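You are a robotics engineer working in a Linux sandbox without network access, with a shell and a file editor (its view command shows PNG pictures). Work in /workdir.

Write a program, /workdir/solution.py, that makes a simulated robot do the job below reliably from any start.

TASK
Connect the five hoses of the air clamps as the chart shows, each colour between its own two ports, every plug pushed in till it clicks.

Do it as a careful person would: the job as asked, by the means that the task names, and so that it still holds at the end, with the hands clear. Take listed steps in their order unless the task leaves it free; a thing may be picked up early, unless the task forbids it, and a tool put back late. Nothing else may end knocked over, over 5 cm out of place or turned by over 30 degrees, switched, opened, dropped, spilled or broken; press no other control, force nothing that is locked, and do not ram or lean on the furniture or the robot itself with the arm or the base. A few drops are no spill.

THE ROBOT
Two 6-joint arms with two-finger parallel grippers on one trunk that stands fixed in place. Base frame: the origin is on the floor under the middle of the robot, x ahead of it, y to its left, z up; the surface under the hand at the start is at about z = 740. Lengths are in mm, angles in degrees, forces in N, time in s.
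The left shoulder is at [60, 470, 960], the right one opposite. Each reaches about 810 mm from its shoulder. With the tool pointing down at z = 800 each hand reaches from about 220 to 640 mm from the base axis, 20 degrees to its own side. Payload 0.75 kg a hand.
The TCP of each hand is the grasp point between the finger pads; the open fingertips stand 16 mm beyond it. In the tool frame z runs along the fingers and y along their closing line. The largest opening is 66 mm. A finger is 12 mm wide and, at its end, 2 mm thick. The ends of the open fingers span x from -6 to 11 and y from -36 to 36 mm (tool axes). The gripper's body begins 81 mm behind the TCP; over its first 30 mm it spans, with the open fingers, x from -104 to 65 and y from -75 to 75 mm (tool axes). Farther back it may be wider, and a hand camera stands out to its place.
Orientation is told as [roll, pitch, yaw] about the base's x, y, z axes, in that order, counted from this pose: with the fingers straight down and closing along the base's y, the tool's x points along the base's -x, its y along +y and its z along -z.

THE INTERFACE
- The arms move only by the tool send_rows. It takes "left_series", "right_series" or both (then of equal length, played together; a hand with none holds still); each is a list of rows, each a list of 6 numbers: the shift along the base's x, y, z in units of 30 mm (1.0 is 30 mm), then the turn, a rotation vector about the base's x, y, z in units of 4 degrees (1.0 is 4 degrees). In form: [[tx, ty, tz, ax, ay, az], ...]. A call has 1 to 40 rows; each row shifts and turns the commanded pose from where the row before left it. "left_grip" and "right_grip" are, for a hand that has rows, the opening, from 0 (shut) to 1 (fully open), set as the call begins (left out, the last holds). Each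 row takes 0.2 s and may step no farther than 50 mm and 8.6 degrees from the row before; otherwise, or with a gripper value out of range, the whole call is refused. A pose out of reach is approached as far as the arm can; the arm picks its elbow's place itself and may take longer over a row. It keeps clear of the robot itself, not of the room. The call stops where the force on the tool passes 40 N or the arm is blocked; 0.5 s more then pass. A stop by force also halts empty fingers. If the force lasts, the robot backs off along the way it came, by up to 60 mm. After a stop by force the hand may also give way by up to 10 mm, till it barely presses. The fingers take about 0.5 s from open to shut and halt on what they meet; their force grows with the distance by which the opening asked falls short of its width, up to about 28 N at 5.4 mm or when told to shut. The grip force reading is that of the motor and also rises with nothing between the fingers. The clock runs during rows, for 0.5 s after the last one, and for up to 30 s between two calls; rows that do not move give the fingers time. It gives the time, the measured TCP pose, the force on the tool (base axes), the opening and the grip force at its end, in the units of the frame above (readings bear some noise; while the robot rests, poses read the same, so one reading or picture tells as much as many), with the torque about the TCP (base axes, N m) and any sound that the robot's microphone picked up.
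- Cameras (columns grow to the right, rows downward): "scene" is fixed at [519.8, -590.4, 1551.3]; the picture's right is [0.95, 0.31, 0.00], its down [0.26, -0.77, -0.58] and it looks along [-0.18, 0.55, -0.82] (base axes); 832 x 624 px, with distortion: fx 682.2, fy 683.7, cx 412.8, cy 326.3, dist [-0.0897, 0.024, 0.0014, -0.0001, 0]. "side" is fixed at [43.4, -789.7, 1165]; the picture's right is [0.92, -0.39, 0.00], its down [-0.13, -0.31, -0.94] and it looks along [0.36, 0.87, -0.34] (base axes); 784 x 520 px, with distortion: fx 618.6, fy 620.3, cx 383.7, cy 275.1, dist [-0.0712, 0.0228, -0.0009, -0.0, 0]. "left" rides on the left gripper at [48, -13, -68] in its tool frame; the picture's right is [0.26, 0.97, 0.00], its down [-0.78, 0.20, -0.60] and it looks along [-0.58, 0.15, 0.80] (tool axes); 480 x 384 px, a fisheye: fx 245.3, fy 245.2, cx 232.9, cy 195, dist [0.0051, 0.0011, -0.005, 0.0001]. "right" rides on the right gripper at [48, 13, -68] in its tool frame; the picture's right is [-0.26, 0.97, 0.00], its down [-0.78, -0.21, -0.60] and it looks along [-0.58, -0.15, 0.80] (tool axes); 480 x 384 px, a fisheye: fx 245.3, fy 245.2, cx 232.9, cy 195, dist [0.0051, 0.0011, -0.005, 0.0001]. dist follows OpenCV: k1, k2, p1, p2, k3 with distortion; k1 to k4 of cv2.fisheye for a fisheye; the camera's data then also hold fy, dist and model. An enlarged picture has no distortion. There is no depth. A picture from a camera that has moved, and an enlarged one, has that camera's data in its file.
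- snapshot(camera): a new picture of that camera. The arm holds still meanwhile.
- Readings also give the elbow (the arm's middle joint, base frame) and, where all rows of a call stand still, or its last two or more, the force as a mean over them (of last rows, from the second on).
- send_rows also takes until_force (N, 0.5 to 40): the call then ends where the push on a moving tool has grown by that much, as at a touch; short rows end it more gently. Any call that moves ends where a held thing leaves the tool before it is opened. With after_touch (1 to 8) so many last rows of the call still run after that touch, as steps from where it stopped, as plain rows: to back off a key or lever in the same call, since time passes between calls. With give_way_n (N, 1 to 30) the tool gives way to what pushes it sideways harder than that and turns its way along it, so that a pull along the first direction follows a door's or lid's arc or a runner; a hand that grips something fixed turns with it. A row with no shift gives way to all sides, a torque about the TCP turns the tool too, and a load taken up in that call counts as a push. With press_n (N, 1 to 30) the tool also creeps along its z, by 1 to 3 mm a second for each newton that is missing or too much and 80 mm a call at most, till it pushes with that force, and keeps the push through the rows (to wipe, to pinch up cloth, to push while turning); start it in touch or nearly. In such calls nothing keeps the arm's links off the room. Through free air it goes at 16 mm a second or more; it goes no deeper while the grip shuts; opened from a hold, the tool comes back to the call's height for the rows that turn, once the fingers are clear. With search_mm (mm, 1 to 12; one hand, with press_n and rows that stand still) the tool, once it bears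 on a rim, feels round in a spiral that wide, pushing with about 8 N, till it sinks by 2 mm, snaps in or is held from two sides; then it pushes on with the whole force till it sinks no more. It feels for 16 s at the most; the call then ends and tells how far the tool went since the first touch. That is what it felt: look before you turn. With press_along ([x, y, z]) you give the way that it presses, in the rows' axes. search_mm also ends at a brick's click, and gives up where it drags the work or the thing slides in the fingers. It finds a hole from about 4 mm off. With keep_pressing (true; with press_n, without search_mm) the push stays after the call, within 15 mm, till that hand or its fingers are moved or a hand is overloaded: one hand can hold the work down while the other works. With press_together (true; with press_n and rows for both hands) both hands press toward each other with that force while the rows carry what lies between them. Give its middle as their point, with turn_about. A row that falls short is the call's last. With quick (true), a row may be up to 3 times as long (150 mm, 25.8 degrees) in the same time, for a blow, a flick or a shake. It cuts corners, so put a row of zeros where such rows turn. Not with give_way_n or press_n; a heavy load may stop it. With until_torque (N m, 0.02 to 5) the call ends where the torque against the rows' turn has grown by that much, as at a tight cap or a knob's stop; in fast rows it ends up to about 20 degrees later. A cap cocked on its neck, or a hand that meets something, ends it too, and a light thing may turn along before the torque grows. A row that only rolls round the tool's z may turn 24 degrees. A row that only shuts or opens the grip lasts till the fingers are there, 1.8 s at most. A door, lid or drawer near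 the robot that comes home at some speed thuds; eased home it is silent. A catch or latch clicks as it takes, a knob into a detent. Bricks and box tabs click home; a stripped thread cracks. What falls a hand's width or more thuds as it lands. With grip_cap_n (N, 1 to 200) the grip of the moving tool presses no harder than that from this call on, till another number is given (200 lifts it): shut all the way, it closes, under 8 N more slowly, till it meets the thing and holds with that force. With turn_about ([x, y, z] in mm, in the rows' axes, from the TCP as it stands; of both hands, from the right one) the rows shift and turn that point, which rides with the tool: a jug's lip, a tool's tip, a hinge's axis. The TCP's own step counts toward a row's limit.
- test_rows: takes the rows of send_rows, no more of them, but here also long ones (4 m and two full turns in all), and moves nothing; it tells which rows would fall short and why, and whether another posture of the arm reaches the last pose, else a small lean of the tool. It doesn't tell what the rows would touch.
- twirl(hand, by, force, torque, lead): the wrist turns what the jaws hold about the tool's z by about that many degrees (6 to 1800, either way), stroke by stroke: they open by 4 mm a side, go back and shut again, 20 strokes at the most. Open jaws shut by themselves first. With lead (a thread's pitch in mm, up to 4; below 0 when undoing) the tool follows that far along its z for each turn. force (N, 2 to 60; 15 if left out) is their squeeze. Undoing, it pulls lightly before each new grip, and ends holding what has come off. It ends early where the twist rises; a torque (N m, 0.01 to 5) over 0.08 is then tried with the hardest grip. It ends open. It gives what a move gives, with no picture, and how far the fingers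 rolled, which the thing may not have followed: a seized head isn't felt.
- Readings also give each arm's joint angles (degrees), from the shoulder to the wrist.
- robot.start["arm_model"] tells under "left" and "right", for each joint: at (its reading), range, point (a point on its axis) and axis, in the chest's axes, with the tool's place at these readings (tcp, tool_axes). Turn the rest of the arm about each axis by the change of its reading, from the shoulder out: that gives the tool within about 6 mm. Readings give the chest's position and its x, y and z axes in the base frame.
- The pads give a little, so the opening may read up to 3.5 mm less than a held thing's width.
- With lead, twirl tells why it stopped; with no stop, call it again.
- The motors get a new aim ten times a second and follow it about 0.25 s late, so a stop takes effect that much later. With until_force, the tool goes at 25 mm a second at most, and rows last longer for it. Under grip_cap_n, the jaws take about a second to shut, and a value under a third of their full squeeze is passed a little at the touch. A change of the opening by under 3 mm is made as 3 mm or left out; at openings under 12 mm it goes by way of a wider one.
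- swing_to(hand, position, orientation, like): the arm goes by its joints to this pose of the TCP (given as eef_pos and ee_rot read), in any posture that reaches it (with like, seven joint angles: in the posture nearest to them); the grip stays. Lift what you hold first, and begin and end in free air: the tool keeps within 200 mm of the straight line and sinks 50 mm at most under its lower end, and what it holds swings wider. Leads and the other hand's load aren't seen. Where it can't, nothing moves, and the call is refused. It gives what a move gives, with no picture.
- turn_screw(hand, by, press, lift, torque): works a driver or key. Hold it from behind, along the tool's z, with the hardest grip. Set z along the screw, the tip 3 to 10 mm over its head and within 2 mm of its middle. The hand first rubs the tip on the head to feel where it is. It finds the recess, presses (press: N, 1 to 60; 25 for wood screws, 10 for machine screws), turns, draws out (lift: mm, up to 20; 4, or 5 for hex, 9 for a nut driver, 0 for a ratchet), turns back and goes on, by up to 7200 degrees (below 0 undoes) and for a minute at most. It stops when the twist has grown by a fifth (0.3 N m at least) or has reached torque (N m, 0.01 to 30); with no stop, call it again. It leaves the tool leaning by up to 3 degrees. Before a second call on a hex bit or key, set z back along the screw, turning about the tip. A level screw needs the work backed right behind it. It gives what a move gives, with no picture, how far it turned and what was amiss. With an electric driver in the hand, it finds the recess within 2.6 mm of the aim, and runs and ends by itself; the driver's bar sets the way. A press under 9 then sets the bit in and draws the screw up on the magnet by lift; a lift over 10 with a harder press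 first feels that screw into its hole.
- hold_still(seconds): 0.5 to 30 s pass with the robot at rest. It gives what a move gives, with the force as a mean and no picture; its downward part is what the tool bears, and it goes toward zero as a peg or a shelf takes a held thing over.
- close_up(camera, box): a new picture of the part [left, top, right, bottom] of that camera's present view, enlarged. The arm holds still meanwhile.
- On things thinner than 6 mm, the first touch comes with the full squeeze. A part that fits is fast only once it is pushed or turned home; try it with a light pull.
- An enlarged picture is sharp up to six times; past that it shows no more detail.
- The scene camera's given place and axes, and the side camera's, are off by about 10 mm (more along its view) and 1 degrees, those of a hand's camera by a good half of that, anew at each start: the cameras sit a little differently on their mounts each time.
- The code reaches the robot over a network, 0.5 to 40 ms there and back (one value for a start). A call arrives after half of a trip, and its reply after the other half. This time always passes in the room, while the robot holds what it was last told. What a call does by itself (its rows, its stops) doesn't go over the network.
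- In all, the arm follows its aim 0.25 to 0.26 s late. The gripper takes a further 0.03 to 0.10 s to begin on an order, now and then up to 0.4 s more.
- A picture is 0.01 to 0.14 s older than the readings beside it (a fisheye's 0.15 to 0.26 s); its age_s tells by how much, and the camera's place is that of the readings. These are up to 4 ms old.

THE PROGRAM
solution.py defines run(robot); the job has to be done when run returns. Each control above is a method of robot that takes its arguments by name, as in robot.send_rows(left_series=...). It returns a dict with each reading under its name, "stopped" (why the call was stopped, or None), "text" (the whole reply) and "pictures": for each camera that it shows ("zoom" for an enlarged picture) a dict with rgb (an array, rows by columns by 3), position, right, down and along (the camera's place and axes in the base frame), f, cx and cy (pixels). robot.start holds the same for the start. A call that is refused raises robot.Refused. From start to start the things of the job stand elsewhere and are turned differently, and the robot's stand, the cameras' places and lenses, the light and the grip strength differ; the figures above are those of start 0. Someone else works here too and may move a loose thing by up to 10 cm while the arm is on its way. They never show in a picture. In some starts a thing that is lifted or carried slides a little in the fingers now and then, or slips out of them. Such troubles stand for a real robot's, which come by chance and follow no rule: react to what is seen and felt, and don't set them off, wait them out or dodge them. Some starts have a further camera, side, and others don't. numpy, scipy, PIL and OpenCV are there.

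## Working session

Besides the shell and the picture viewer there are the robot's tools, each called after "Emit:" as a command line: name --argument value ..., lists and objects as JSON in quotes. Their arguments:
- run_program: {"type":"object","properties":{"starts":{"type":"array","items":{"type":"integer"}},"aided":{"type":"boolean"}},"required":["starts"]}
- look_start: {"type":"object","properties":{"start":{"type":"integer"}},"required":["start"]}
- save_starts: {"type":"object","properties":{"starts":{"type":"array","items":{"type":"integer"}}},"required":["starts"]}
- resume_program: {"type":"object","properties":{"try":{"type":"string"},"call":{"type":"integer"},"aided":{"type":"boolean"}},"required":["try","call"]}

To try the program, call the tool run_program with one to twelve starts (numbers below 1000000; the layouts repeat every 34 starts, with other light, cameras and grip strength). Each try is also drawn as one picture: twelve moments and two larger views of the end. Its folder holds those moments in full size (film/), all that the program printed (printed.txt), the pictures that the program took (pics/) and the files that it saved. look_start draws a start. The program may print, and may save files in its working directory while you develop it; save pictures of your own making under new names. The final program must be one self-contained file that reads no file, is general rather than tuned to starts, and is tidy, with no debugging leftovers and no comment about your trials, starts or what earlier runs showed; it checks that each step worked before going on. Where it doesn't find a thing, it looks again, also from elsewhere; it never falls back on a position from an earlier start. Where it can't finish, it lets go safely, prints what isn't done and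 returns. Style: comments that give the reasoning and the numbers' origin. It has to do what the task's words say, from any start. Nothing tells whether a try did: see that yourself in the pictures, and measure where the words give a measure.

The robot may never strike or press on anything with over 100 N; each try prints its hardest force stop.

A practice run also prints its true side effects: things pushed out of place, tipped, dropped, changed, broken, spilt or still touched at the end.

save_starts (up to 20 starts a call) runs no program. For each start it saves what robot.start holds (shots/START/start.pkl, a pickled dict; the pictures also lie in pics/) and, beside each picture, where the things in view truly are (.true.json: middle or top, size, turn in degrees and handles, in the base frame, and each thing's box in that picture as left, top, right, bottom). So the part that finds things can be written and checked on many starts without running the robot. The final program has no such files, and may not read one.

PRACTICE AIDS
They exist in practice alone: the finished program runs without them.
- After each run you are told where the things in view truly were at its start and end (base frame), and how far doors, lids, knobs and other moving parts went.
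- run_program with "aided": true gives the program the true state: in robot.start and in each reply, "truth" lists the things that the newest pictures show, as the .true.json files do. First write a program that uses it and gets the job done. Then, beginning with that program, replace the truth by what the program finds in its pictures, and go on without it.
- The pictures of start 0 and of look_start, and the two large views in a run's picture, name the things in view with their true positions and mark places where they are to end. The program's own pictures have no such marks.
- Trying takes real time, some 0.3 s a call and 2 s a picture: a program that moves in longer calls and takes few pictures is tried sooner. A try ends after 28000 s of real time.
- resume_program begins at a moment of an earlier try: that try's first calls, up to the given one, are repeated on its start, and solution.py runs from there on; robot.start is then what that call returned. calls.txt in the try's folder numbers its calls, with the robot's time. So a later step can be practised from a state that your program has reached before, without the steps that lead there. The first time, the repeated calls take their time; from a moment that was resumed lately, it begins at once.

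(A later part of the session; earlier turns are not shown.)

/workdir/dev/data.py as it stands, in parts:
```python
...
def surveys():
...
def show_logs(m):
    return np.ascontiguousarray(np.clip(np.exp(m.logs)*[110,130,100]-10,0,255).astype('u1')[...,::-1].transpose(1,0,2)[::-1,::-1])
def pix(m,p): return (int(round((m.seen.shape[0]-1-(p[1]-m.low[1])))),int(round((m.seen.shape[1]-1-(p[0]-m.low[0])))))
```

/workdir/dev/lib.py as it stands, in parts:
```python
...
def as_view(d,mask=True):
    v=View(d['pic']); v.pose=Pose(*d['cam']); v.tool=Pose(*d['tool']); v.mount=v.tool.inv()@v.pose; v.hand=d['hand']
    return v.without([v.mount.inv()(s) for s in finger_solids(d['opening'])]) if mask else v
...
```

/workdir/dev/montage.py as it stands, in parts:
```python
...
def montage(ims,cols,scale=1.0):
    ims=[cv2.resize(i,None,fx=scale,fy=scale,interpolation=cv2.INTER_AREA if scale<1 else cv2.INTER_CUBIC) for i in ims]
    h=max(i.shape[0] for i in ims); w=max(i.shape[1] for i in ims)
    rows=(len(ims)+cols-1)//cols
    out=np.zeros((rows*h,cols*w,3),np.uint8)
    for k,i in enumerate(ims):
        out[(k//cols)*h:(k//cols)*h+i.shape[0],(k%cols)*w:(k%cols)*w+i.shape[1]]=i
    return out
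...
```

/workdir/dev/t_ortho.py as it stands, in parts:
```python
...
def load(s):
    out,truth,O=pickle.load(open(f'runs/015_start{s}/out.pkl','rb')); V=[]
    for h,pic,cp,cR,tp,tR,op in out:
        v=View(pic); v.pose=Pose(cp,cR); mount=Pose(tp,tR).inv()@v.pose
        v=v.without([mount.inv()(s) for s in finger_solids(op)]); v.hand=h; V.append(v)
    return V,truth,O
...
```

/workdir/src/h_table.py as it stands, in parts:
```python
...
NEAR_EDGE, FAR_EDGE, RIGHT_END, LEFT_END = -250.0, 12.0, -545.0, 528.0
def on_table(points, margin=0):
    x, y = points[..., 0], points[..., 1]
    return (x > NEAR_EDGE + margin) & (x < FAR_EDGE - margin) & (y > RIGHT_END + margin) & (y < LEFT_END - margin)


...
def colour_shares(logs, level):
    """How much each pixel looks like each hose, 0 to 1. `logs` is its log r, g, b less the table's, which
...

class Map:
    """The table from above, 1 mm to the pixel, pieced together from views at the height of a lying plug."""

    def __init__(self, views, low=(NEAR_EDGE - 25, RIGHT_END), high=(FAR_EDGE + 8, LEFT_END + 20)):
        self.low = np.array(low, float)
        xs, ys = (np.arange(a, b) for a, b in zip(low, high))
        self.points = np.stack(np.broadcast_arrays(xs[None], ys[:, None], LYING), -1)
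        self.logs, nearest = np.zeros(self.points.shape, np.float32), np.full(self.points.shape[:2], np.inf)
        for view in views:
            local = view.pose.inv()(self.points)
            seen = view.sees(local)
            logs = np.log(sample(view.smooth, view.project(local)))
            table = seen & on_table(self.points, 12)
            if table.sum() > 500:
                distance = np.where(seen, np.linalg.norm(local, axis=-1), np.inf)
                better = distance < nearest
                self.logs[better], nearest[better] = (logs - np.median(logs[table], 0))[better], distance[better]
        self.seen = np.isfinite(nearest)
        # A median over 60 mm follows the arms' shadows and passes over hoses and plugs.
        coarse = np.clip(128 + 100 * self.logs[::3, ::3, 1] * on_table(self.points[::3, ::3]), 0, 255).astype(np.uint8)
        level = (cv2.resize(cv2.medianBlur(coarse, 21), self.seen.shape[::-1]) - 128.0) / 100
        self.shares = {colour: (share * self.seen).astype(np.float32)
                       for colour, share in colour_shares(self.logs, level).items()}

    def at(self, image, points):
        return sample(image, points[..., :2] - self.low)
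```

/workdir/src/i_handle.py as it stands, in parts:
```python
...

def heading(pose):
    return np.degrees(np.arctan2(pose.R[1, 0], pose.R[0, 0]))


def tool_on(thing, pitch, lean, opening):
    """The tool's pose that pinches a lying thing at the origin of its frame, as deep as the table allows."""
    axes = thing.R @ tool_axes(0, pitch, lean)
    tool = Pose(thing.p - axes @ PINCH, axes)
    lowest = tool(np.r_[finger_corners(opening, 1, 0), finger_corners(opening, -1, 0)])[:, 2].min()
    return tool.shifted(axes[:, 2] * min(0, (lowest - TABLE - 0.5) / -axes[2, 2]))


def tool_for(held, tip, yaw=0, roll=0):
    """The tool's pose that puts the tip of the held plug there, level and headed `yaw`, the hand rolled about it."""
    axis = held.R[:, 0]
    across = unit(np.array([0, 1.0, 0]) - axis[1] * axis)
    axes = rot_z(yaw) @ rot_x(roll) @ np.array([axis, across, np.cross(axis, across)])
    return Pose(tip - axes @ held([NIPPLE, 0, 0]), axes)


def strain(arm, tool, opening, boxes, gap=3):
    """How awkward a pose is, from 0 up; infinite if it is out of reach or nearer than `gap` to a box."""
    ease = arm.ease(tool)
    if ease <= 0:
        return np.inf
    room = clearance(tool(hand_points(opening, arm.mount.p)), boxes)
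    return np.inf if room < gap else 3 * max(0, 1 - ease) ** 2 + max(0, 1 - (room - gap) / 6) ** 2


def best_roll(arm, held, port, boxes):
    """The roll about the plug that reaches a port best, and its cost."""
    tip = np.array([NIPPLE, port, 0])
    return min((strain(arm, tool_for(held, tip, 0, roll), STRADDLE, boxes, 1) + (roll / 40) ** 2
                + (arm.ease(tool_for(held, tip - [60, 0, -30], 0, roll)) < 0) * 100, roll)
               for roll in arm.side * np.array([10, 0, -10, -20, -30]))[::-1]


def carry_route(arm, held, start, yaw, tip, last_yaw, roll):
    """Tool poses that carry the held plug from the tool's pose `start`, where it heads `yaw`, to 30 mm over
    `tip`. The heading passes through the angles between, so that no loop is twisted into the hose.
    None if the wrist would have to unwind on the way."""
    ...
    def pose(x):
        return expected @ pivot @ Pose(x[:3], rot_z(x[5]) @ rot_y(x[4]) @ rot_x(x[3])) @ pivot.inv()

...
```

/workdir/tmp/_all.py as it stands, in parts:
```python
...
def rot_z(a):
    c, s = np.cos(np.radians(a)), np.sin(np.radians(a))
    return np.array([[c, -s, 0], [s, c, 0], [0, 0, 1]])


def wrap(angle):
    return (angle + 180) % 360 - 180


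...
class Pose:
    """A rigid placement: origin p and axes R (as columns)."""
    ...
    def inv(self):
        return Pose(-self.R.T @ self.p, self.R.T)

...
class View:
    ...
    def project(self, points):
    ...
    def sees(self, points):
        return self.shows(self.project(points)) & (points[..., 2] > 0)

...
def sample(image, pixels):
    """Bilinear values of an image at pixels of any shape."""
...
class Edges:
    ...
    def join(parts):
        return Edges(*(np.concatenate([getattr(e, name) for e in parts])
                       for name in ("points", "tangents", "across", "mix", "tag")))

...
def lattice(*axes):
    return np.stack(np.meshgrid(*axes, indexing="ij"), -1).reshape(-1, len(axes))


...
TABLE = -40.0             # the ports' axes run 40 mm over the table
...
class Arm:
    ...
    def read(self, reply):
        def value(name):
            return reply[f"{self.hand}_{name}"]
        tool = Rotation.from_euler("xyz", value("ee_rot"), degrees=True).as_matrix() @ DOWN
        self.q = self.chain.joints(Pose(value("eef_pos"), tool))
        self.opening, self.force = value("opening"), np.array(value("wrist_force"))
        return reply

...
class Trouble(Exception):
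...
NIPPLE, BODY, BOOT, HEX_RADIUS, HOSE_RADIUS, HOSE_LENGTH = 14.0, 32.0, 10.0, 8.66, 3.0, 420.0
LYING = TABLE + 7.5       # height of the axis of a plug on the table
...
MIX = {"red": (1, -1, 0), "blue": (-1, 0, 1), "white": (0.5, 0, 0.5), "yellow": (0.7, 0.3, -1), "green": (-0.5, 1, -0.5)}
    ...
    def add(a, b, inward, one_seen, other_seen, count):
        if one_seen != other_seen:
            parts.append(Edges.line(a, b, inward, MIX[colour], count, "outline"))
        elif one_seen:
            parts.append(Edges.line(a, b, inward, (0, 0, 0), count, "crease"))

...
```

View /workdir/tmp/a.png

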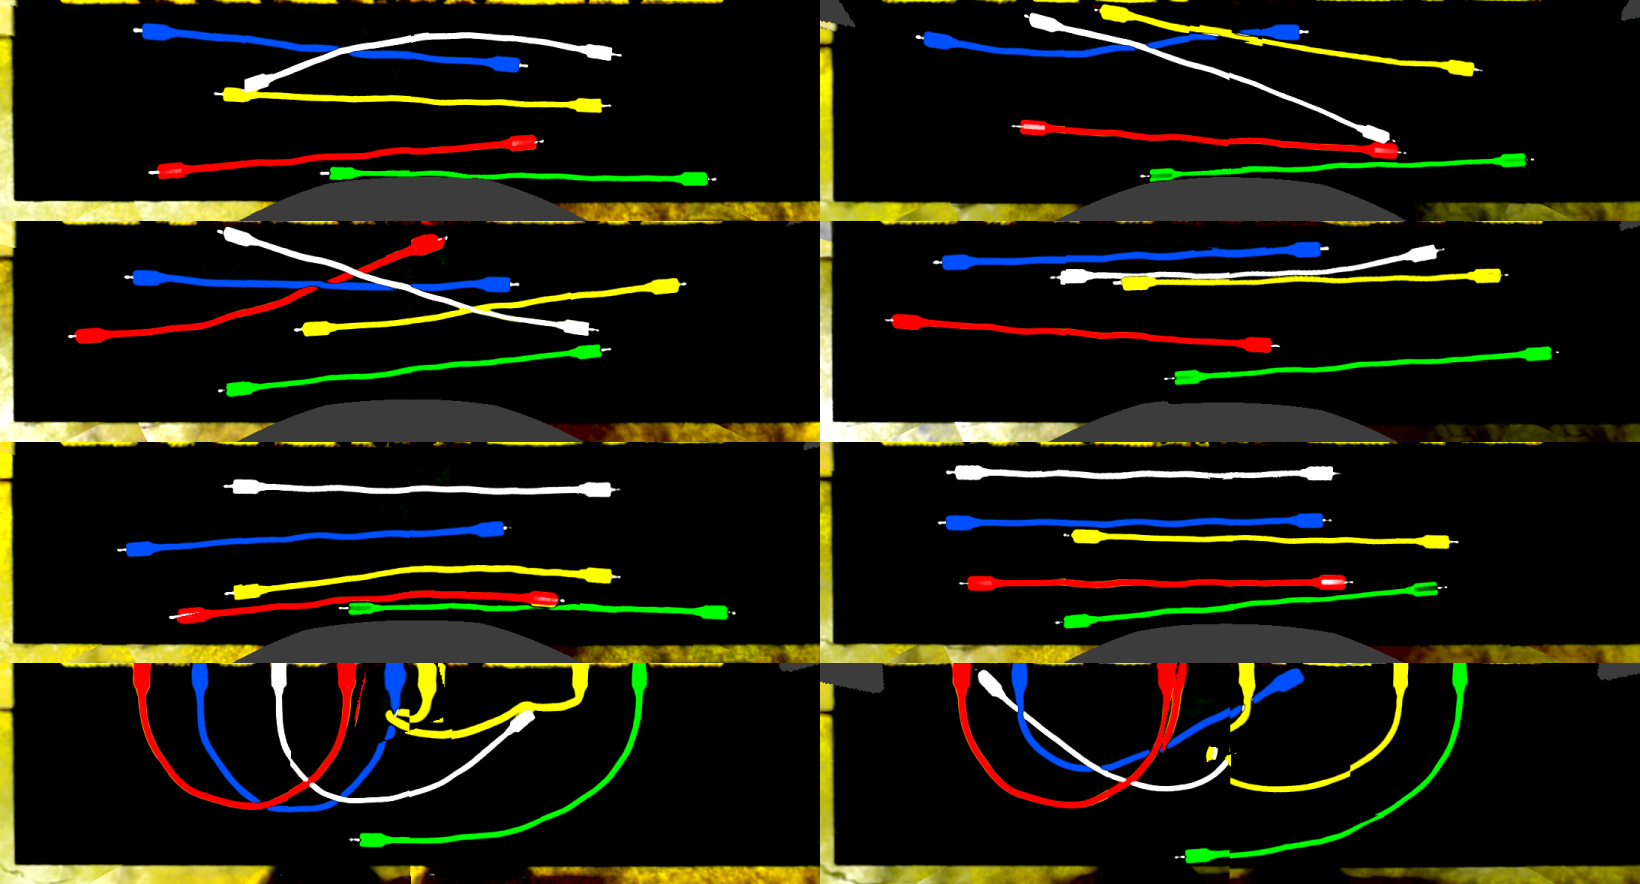

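View /workdir/tmp/b.png

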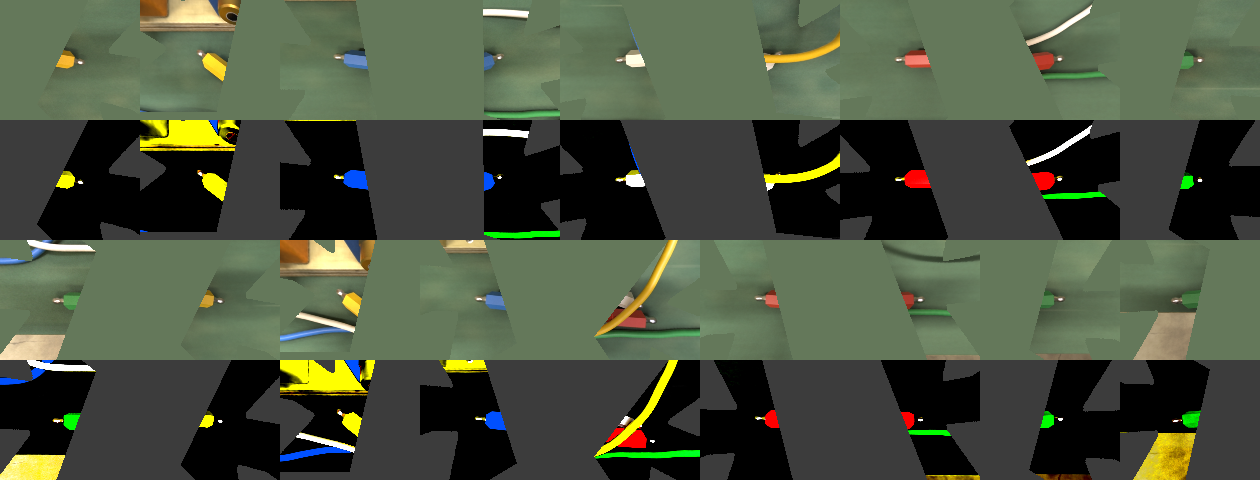

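```bash
cd /workdir && python - <<'EOF'
s=open('src/h_table.py').read()
i=s.index('class Map:')
s=s[:i]+'''def heading(pose):
    return np.degrees(np.arctan2(pose.R[1, 0], pose.R[0, 0]))


def direction(angle):
    return np.stack([np.cos(np.radians(angle)), np.sin(np.radians(angle))], -1)


def lying(place, angle, height=LYING):
    return Pose([place[0], place[1], height], rot_z(angle))


# A plug from above, as patches (along, across, weight): the two sides of its body and its hose have its
# colour; what is beside the body, beside the hose and before the nipple has not.
PLUG_PATCHES = ((np.arange(-29, -2, 2.6), (-6.5, -4.5, 4.5, 6.5), 1.0), (np.arange(-60, -35, 4), (-1, 1), 0.25),
                (np.arange(-29, -2, 5), (-13, -10.5, 10.5, 13), -0.5), ((-47, -42, -38), (-9, -7.5, 7.5, 9), -0.3),
                ((3.5, 6, 9), (-7, -5, 5, 7), -0.3), ((19, 23, 27), (-1.5, 1.5), -0.25))
PLUG_SPOTS = np.concatenate([lattice(along, across) for along, across, _ in PLUG_PATCHES])
PLUG_WEIGHTS = np.concatenate([np.full(len(along) * len(across), weight / len(along) / len(across))
                               for along, across, weight in PLUG_PATCHES])


class Map:
    """The table from above, 1 mm to the pixel, pieced together from views. Things at `height` are in their true places."""

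    def __init__(self, views, low=(NEAR_EDGE - 15, RIGHT_END - 10), high=(FAR_EDGE + 8, LEFT_END + 15), height=LYING):
        self.low, self.height = np.round(low), height
        xs, ys = (np.arange(a, b) for a, b in zip(self.low, high))
        points = np.stack(np.broadcast_arrays(xs[None], ys[:, None], height), -1)
        self.logs, nearest = np.zeros(points.shape, np.float32), np.full(points.shape[:2], np.inf)
        over_table = np.zeros(points.shape[:2], bool)
        for view in views:
            local = view.pose.inv()(points)
            seen = view.sees(local)
            logs = np.log(sample(view.smooth, view.project(local)))
            table = on_table(view.pose.p + (points - view.pose.p) * (TABLE - view.pose.p[2]) / (height - view.pose.p[2]), 2)
            if (seen & table).sum() > 500:
                distance = np.where(seen, np.linalg.norm(local, axis=-1), np.inf)
                better = distance < nearest
                self.logs[better] = (logs - np.median(logs[seen & table], 0))[better]
                nearest[better], over_table[better] = distance[better], table[better]
        self.seen = np.isfinite(nearest)
        # A median over 60 mm follows the arms' shadows and passes over hoses and plugs.
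        coarse = np.clip(128 + 100 * (self.logs[..., 1] * over_table)[::3, ::3], 0, 255).astype(np.uint8)
        level = (cv2.resize(cv2.medianBlur(coarse, 21), self.seen.shape[::-1]) - 128.0) / 100
        # Floor, plywood and brass look like the yellow or the white hose, so those count over the table only.
        self.known = {colour: over_table if colour in ("white", "yellow") else self.seen for colour in MIX}
        self.shares = {colour: (share * self.known[colour]).astype(np.float32)
                       for colour, share in colour_shares(self.logs, level).items()}

    def at(self, image, places):
        return sample(np.pad(image, 1), places[..., :2] - self.low + 1)

    def others(self, colour):
        """Where hoses and plugs of other colours lie; the thin glints on the nipples are left out."""
        share = np.max([share for name, share in self.shares.items() if name != colour], 0) * (1 - self.shares[colour])
        return cv2.morphologyEx(share, cv2.MORPH_OPEN, np.ones((3, 3), np.uint8))

    def belief(self, colour):
        """The colour's share, with a little credit where something else hides the table."""
        return np.maximum(self.shares[colour], 0.35 * np.maximum(self.others(colour), ~self.known[colour])).astype(np.float32)

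    def plugs(self, colour):
        """The plugs of a colour as (score, pose), best first. A whole one scores 1 to 1.25, bare hose under 0.5."""
        belief = np.pad(cv2.GaussianBlur(self.belief(colour), (0, 0), 0.8), 1)
        bulk = cv2.GaussianBlur(self.shares[colour], (0, 0), 6)
        found = []

        def best_of(middle, angle, reach, step, turns):
            tried = lattice(*[np.arange(-reach, reach + step / 2, step)] * 2, turns) + [*middle, angle]
            along = direction(tried[:, 2])[:, None]
            spots = (tried[:, None, :2] + (PLUG_SPOTS[:, :1] + BODY / 2) * along
                     + PLUG_SPOTS[:, 1:] * along[..., ::-1] * [-1, 1])
            scores = sample(belief, spots + 1) @ PLUG_WEIGHTS
            top = tried[scores > scores.max() - 0.01]
            return scores.max(), top[:, :2].mean(0), top[0, 2] + wrap(top[:, 2] - top[0, 2]).mean()

        for _ in range(8):
            row, column = np.unravel_index(bulk.argmax(), bulk.shape)
            if bulk[row, column] < 0.45:
                break
            cv2.circle(bulk, (int(column), int(row)), 20, 0, -1)
            _, middle, angle = best_of((column, row), 0, 10, 2, np.arange(0, 360, 12))
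            score, middle, angle = best_of(middle, angle, 3, 0.5, np.arange(-12, 12.1, 2))
            found.append((score, lying(self.low + middle + BODY / 2 * direction(angle), angle, self.height)))
        found.sort(key=lambda plug: -plug[0])
        return [(score, pose) for k, (score, pose) in enumerate(found) if score > 0.68
                and all(np.linalg.norm(pose([-16, 0, 0]) - other([-16, 0, 0])) > 25 for _, other in found[:k])]

    def trace(self, colour, plug, slack=0):
        """Follows a hose from its plug, whose place may be `slack` mm off sideways: points every 7 mm
        along the smoothest way over the hose's colour."""
        belief = np.pad(cv2.GaussianBlur(self.belief(colour), (0, 0), 2), 1)
        paths = plug([[-BODY - 8, y, 0] for y in np.arange(-slack, slack + 1, 2)])[:, None, :2]
        angles, scores = np.full(len(paths), heading(plug) + 180), np.zeros(len(paths))
        bends = np.array([-18, -11, -5, -2, 0, 2, 5, 11, 18])
        for _ in range(round(HOSE_LENGTH / 7)):
            parent = np.repeat(np.arange(len(paths)), len(bends))
            angles = (angles[:, None] + bends).ravel()
            places = paths[parent, -1] + 7 * direction(angles)
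            scores = (scores[:, None] - (bends / 30) ** 2).ravel() + sample(belief, places - self.low + 1)
            order = np.argsort(-scores)
            cells = np.c_[places / 2.5, angles / 6][order].round().astype(int) @ [1_000_000, 1000, 1]
            keep = order[np.sort(np.unique(cells, return_index=True)[1])[:600]]
            paths = np.concatenate([paths[parent[keep]], places[keep, None]], 1)
            angles, scores = angles[keep], scores[keep]
        return paths[0]
'''
open('src/h_table.py','w').write(s)
s=open('src/i_handle.py').read()
s=s.replace('''def heading(pose):
    return np.degrees(np.arctan2(pose.R[1, 0], pose.R[0, 0]))


''','')
open('src/i_handle.py','w').write(s)
EOF
cat > dev/t_map.py <<'EOF'
from data import *
import time
S=surveys(); ims=[]; E=[]
for k,(name,V,T) in enumerate(S):
    t=time.time(); m=Map(V); im=show_logs(m); msg=''; top=Map(V,(-90,-340),(10,390),0)
    for c in MIX:
        P=m.plugs(c); used=set(); conn=[t for t in T if t[0]==c and t[1][2]>-5 and t[1][0]>-20]
        Q=top.plugs(c)
        for t_ in conn:
            q=[(s,p) for s,p in Q if abs(p.p[1]-t_[1][1])<15]
            if not q or abs(q[0][1].p[0]-14-t_[1][0])>3: msg+=f' port {c} {t_[1][1]:.0f} {[(round(s,2),p.p[:2]) for s,p in q]};'
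        P=[(s,p) for s,p in P if not any(abs(p.p[1]-t[1][1])<35 and p.p[0]>-35 and abs(heading(p))<40 for t in conn)]
        for _,p,h in [t for t in T if t[0]==c and not any(t is q for q in conn)]:
            d=[np.linalg.norm(q([-14,0,0])[:2]-p[:2]) for s,q in P]
            if not d or min(d)>10: msg+=f' MISS {c} {p};'; continue
            j=int(np.argmin(d)); used.add(j); q=P[j][1]; E.append([*(q.R.T@(q([-14,0,0])-p))[:2],wrap(heading(q)-h),P[j][0]])
        msg+=''.join(f' FALSE {c} {s:.2f} {q.p[:2]} {heading(q):.0f};' for j,(s,q) in enumerate(P) if j not in used)
        start=(lying((0,conn[0][1][1]),0),24) if conn else (P[0][1],0)
        for p in m.trace(c,*start): cv2.circle(im,pix(m,p),1,(0,0,0),-1)
        for s,q in P: cv2.arrowedLine(im,pix(m,q([-32,0,0])),pix(m,q([14,0,0])),(255,0,255),1,cv2.LINE_AA)
    if msg: print(name,msg)
    if k in (0,4,9,11,12,15,22,24): ims.append(cv2.resize(im,None,fx=.75,fy=.75,interpolation=cv2.INTER_AREA))
E=np.array(E); print(len(E),'mean',E.mean(0),'sd',E.std(0),'max',abs(E).max(0),'min score',np.sort(E[:,3])[:6],time.time()-t)
cv2.imwrite('tmp/a.png',montage(ims,2))
E=[]
for s in (0,9):
    for d in pickle.load(open(f'runs/016_start{s}/data.pkl','rb')):
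        if d['tag']=='hoverwide':
            pl=Pose(*d['plug']); p=pl.p; m=Map([as_view(d)],p[:2]-80,p[:2]+80); P=m.plugs(d['colour'])
            print(d['colour'],[(round(s,2),(pl.inv()@q).p[:2].round(1).tolist(),round(heading(pl.inv()@q))) for s,q in P],end=' | ')
EOF
python dev/t_map.py
```

```text
15/9  FALSE blue 0.68 [-36.24 141.62] -73;
15/14  FALSE red 0.72 [-63.29 129.61] -59; FALSE blue 0.75 [-63.46  28.09] -86; FALSE blue 0.70 [-74.87  -6.14] 98; FALSE yellow 0.71 [-103.59  -93.12] 104;
15/15  FALSE white 0.68 [-60.13 137.07] -98;
16/0/1  port yellow -230 [(np.float64(0.92), array([  -9.44, -232.37])), (np.float64(0.73), array([ -89.67, -220.96]))];
16/0/2  port yellow -47 [(np.float64(1.06), array([-89.75, -48.5 ])), (np.float64(0.97), array([-12.69, -46.69]))]; port yellow -230 [(np.float64(0.89), array([  -8.79, -231.16])), (np.float64(0.71), array([ -89.39, -238.68]))]; FALSE yellow 0.70 [-184.3   -77.91] -153;
16/0/3  FALSE red 0.68 [-164.78   59.61] 81; port yellow -47 [(np.float64(1.01), array([-92. , -49.5])), (np.float64(0.97), array([-12.28, -46.57]))]; port yellow -230 [(np.float64(0.91), array([  -8.73, -231.39])), (np.float64(0.72), array([ -89.34, -238.98]))];
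16/0/4  port blue 45 [(np.float64(0.93), array([ 4.3 , 43.41]))]; port yellow -45 [(np.float64(0.89), array([-11.79, -47.8 ])), (np.float64(0.69), array([-63.91, -57.53]))]; port yellow -229 [(np.float64(0.87), array([  -8.62, -233.53]))]; FALSE yellow 0.79 [-61.25  -6.1 ] 158;
16/0/5  port blue 45 [(np.float64(0.86), array([ 4.72, 44.2 ]))]; port white 185 [(np.float64(0.86), array([ -7.89, 184.77])), (np.float64(0.73), array([-89.39, 173.84]))]; FALSE white 0.68 [-89.36 174.22] -178; port yellow -45 [(np.float64(0.91), array([-11.41, -46.68])), (np.float64(0.69), array([-64.5, -46. ]))]; port yellow -229 [(np.float64(0.89), array([  -8.33, -233.21]))]; FALSE yellow 0.74 [-58.37  -7.1 ] 157; FALSE yellow 0.74 [-24.76  30.05] 60; FALSE yellow 0.72 [ -68.51 -197.31] -98;
16/0/6  port white 185 [(np.float64(0.89), array([ -8.09, 184.27])), (np.float64(0.73), array([-88.14, 171.76]))]; port white -149 []; MISS white [ -56. -149.  -32.]; FALSE white 0.71 [-113.35  -49.82] -66; FALSE white 0.69 [-84.29 173.08] -178; port yellow -45 [(np.float64(0.82), array([-11.8 , -49.61])), (np.float64(0.72), array([-83.58, -52.64]))]; port yellow -229 [(np.float64(0.78), array([ -43.53, -229.96]))]; FALSE yellow 0.76 [-77.06 -52.68] 109; FALSE yellow 0.75 [ -20.25 -233.5 ] -90; FALSE yellow 0.73 [-47.92  13.  ] 83; FALSE yellow 0.71 [ -14.54 -173.78] 77; FALSE yellow 0.68 [ -55.84 -139.74] 134;
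16/0/7  port red 350 [(np.float64(1.05), array([  4.97, 350.7 ])), (np.float64(0.73), array([-88.12, 336.15]))]; FALSE red 0.69 [-191.4    77.37] 109; port white 185 [(np.float64(0.88), array([ -7.84, 185.46])), (np.float64(0.73), array([-89.63, 175.35]))]; port yellow -45 [(np.float64(0.87), array([-11.89, -46.78]))]; port yellow -229 []; FALSE yellow 0.80 [-61.01  30.79] 73; FALSE yellow 0.78 [ -35.7 -134.9] 85; FALSE yellow 0.69 [ -31.45 -229.23] -81;
16/0/8  port red 350 [(np.float64(1.06), array([  4.03, 350.4 ]))]; port red 92 [(np.float64(1.04), array([ 4.56, 91.77]))]; FALSE red 0.69 [-65.96  78.63] -173; port white 185 [(np.float64(0.89), array([ -7.97, 184.81])), (np.float64(0.73), array([-89.48, 175.2 ]))]; port yellow -45 [(np.float64(0.9), array([-12.23, -46.  ])), (np.float64(0.7), array([-95.85, -57.13]))]; port yellow -229 []; FALSE yellow 0.80 [-61.67  29.47] 75; FALSE yellow 0.77 [ -29.5  -167.72] -63; FALSE yellow 0.69 [ -39.68 -222.59] -91;
16/0/9  port red 350 [(np.float64(1.06), array([  4.81, 350.68]))]; port red 92 [(np.float64(1.01), array([ 4.9 , 91.83]))]; port white 185 [(np.float64(0.88), array([ -7.81, 185.03])), (np.float64(0.73), array([-89.62, 175.6 ]))]; port yellow -45 [(np.float64(0.86), array([-10.82, -46.58]))]; port yellow -229 []; FALSE yellow 0.75 [ -31.63 -166.01] -61; FALSE yellow 0.69 [ -31.16 -229.14] -80;
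16/0/10  port red 92 [(np.float64(1.01), array([ 5.04, 91.66]))]; port white 185 [(np.float64(0.91), array([ -8.74, 184.27])), (np.float64(0.73), array([-89.24, 175.47]))]; port yellow -45 [(np.float64(0.86), array([-11.56, -46.08]))]; port yellow -229 []; FALSE yellow 0.74 [ -36.69 -133.55] 85; FALSE yellow 0.70 [-63.11  32.3 ] 75; FALSE yellow 0.70 [ -35.86 -227.49] -86;
16/9/0  FALSE yellow 0.69 [-29.54  31.37] -110;
16/9/1  port yellow -230 [(np.float64(0.86), array([  -8.24, -231.47])), (np.float64(0.69), array([ -92.87, -220.22]))]; FALSE yellow 0.69 [-83.19  23.39] -117;
16/9/2  FALSE red 0.69 [-181.87  -94.24] 93; port yellow -46 [(np.float64(0.9), array([-12.27, -45.41])), (np.float64(0.68), array([-89.88, -55.38]))]; port yellow -230 [(np.float64(0.9), array([  -7.76, -231.47]))];
16/9/3  FALSE red 0.70 [-181.47  -92.91] 93; port blue 280 [(np.float64(1.21), array([  5. , 279.5]))]; port yellow -46 [(np.float64(0.83), array([ -8.26, -43.91])), (np.float64(0.73), array([-88.73, -54.43]))]; port yellow -230 [(np.float64(0.86), array([  -7.77, -230.72]))];
16/9/4  port white 0 [(np.float64(0.92), array([-92.25,   2.59])), (np.float64(0.83), array([-9.04,  0.17]))]; port yellow -46 [(np.float64(0.88), array([ -8.78, -46.87])), (np.float64(0.72), array([-84.3 , -34.52]))]; port yellow -229 [(np.float64(0.89), array([  -7.78, -231.94]))]; FALSE yellow 0.75 [-70.89  -6.84] 159;
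16/9/5  port red 350 [(np.float64(1.04), array([  4.96, 351.16])), (np.float64(0.73), array([-86.79, 336.83]))]; port blue 280 [(np.float64(1.21), array([  4.5 , 280.31])), (np.float64(0.69), array([-92.48, 265.78]))]; port white 0 [(np.float64(0.89), array([-92.5 ,   3.16])), (np.float64(0.86), array([-11.19,  -0.1 ]))]; port yellow -46 [(np.float64(0.88), array([ -8.75, -46.54])), (np.float64(0.71), array([-84.18, -33.88]))]; port yellow -229 [(np.float64(0.89), array([  -7.94, -231.8 ]))]; FALSE yellow 0.70 [-69.53  -5.88] 158; FALSE yellow 0.68 [-129.36   -0.8 ] 71;
16/9/6  port red 350 [(np.float64(1.04), array([  5.31, 350.63]))]; port red 92 [(np.float64(1.0), array([ 4.5, 92. ]))]; FALSE red 0.84 [-92.77  88.76] 177; port blue 280 [(np.float64(1.21), array([  4.5, 279.5])), (np.float64(0.68), array([-92.51, 265.51]))]; port white 0 [(np.float64(0.84), array([-8.82, -0.5 ])), (np.float64(0.83), array([-92.64,   2.05]))]; port yellow -46 [(np.float64(0.85), array([ -7.96, -46.82])), (np.float64(0.71), array([-83.41, -34.25]))]; port yellow -229 [(np.float64(0.89), array([  -7.36, -232.06]))]; FALSE yellow 0.72 [-67.27  -6.57] 158;
16/9/7  port red 350 [(np.float64(1.06), array([  4.93, 350.94]))]; port red 92 [(np.float64(1.01), array([ 5.29, 91.19]))]; FALSE red 0.85 [-96.87  96.26] 156; port blue 280 [(np.float64(1.2), array([  4.39, 280.21])), (np.float64(0.68), array([-92.48, 265.78]))]; port white 0 [(np.float64(0.86), array([-92.53,   3.33])), (np.float64(0.83), array([-9.89,  0.01]))]; port yellow -46 [(np.float64(0.87), array([ -8.32, -45.93])), (np.float64(0.73), array([-82.94, -35.36]))]; port yellow -229 [(np.float64(0.89), array([  -7.85, -231.72]))]; FALSE yellow 0.72 [-68.66 -11.67] 167;
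16/9/8  port red 350 [(np.float64(1.05), array([  5.  , 350.71]))]; port red 92 [(np.float64(1.01), array([ 4.21, 91.19]))]; FALSE red 0.82 [-92.31  88.23] 177; port blue 280 [(np.float64(1.2), array([  4.25, 280.5 ])), (np.float64(0.69), array([-92.69, 266.39]))]; MISS blue [  0. -83. -33.]; FALSE blue 0.86 [  4.37 -82.04] -53; port white 0 [(np.float64(1.11), array([-90.28,   0.4 ])), (np.float64(0.87), array([-13.13,  -1.86]))]; port yellow -46 [(np.float64(0.88), array([ -8.38, -49.01])), (np.float64(0.71), array([-84.28, -38.23]))]; port yellow -229 [(np.float64(0.89), array([  -7.78, -233.66]))]; FALSE yellow 0.71 [-70.06 -14.93] 167;
16/9/9  port red 350 [(np.float64(1.03), array([  5.72, 350.84]))]; port red 92 [(np.float64(1.01), array([ 5.27, 90.75]))]; FALSE red 0.84 [-97.09  95.82] 155; port blue 280 [(np.float64(1.21), array([  4.75, 279.5 ])), (np.float64(0.69), array([-92.47, 265.44]))]; MISS blue [  0. -83. -33.]; FALSE blue 0.94 [  2.54 -80.05] -56; port white 0 [(np.float64(0.88), array([-92.56,   2.28])), (np.float64(0.82), array([-9.23, -0.56]))]; port yellow -46 [(np.float64(0.88), array([ -8.83, -45.76])), (np.float64(0.72), array([-84.3 , -34.78]))]; port yellow -229 [(np.float64(0.9), array([  -8.12, -231.48]))]; FALSE yellow 0.72 [-70.1  -11.17] 167; FALSE green 0.83 [-47.21 -74.28] 20;
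173 mean [ 0.96  0.03 -0.08  1.15] sd [1.77 1.29 1.38 0.08] max [5.75 6.4  5.89 1.23] min score [0.82 0.94 0.95 0.95 0.95 0.96] 2.1797935962677
yellow [(np.float64(1.22), [3.4, -1.4], -1)] | yellow [(np.float64(1.23), [3.4, 0.7], 0)] | blue [(np.float64(1.22), [2.9, -1.3], 0)] | blue [(np.float64(1.09), [3.1, -0.8], -1)] | white [(np.float64(0.81), [1.6, 1.2], 2)] | white [(np.float64(0.87), [-0.7, -1.4], -1)] | red [(np.float64(1.23), [2.2, -0.9], -2)] | red [(np.float64(1.2), [2.1, -1.0], -1)] | green [(np.float64(1.17), [2.4, -1.7], -1)] | green [(np.float64(1.22), [3.9, 2.2], 2)] | yellow [(np.float64(1.17), [3.0, -0.4], 1)] | yellow [(np.float64(1.18), [3.4, 0.2], 0)] | blue [(np.float64(1.23), [1.8, 0.3], 1)] | white [(np.float64(0.93), [-1.0, -2.0], 0)] | red [(np.float64(1.22), [2.2, -1.0], -1)] | red [(np.float64(1.16), [2.5, -1.1], -1)] | green [(np.float64(1.2), [2.6, -0.2], 0)] | green [(np.float64(1.08), [3.1, 0.4], 0)] | 
```

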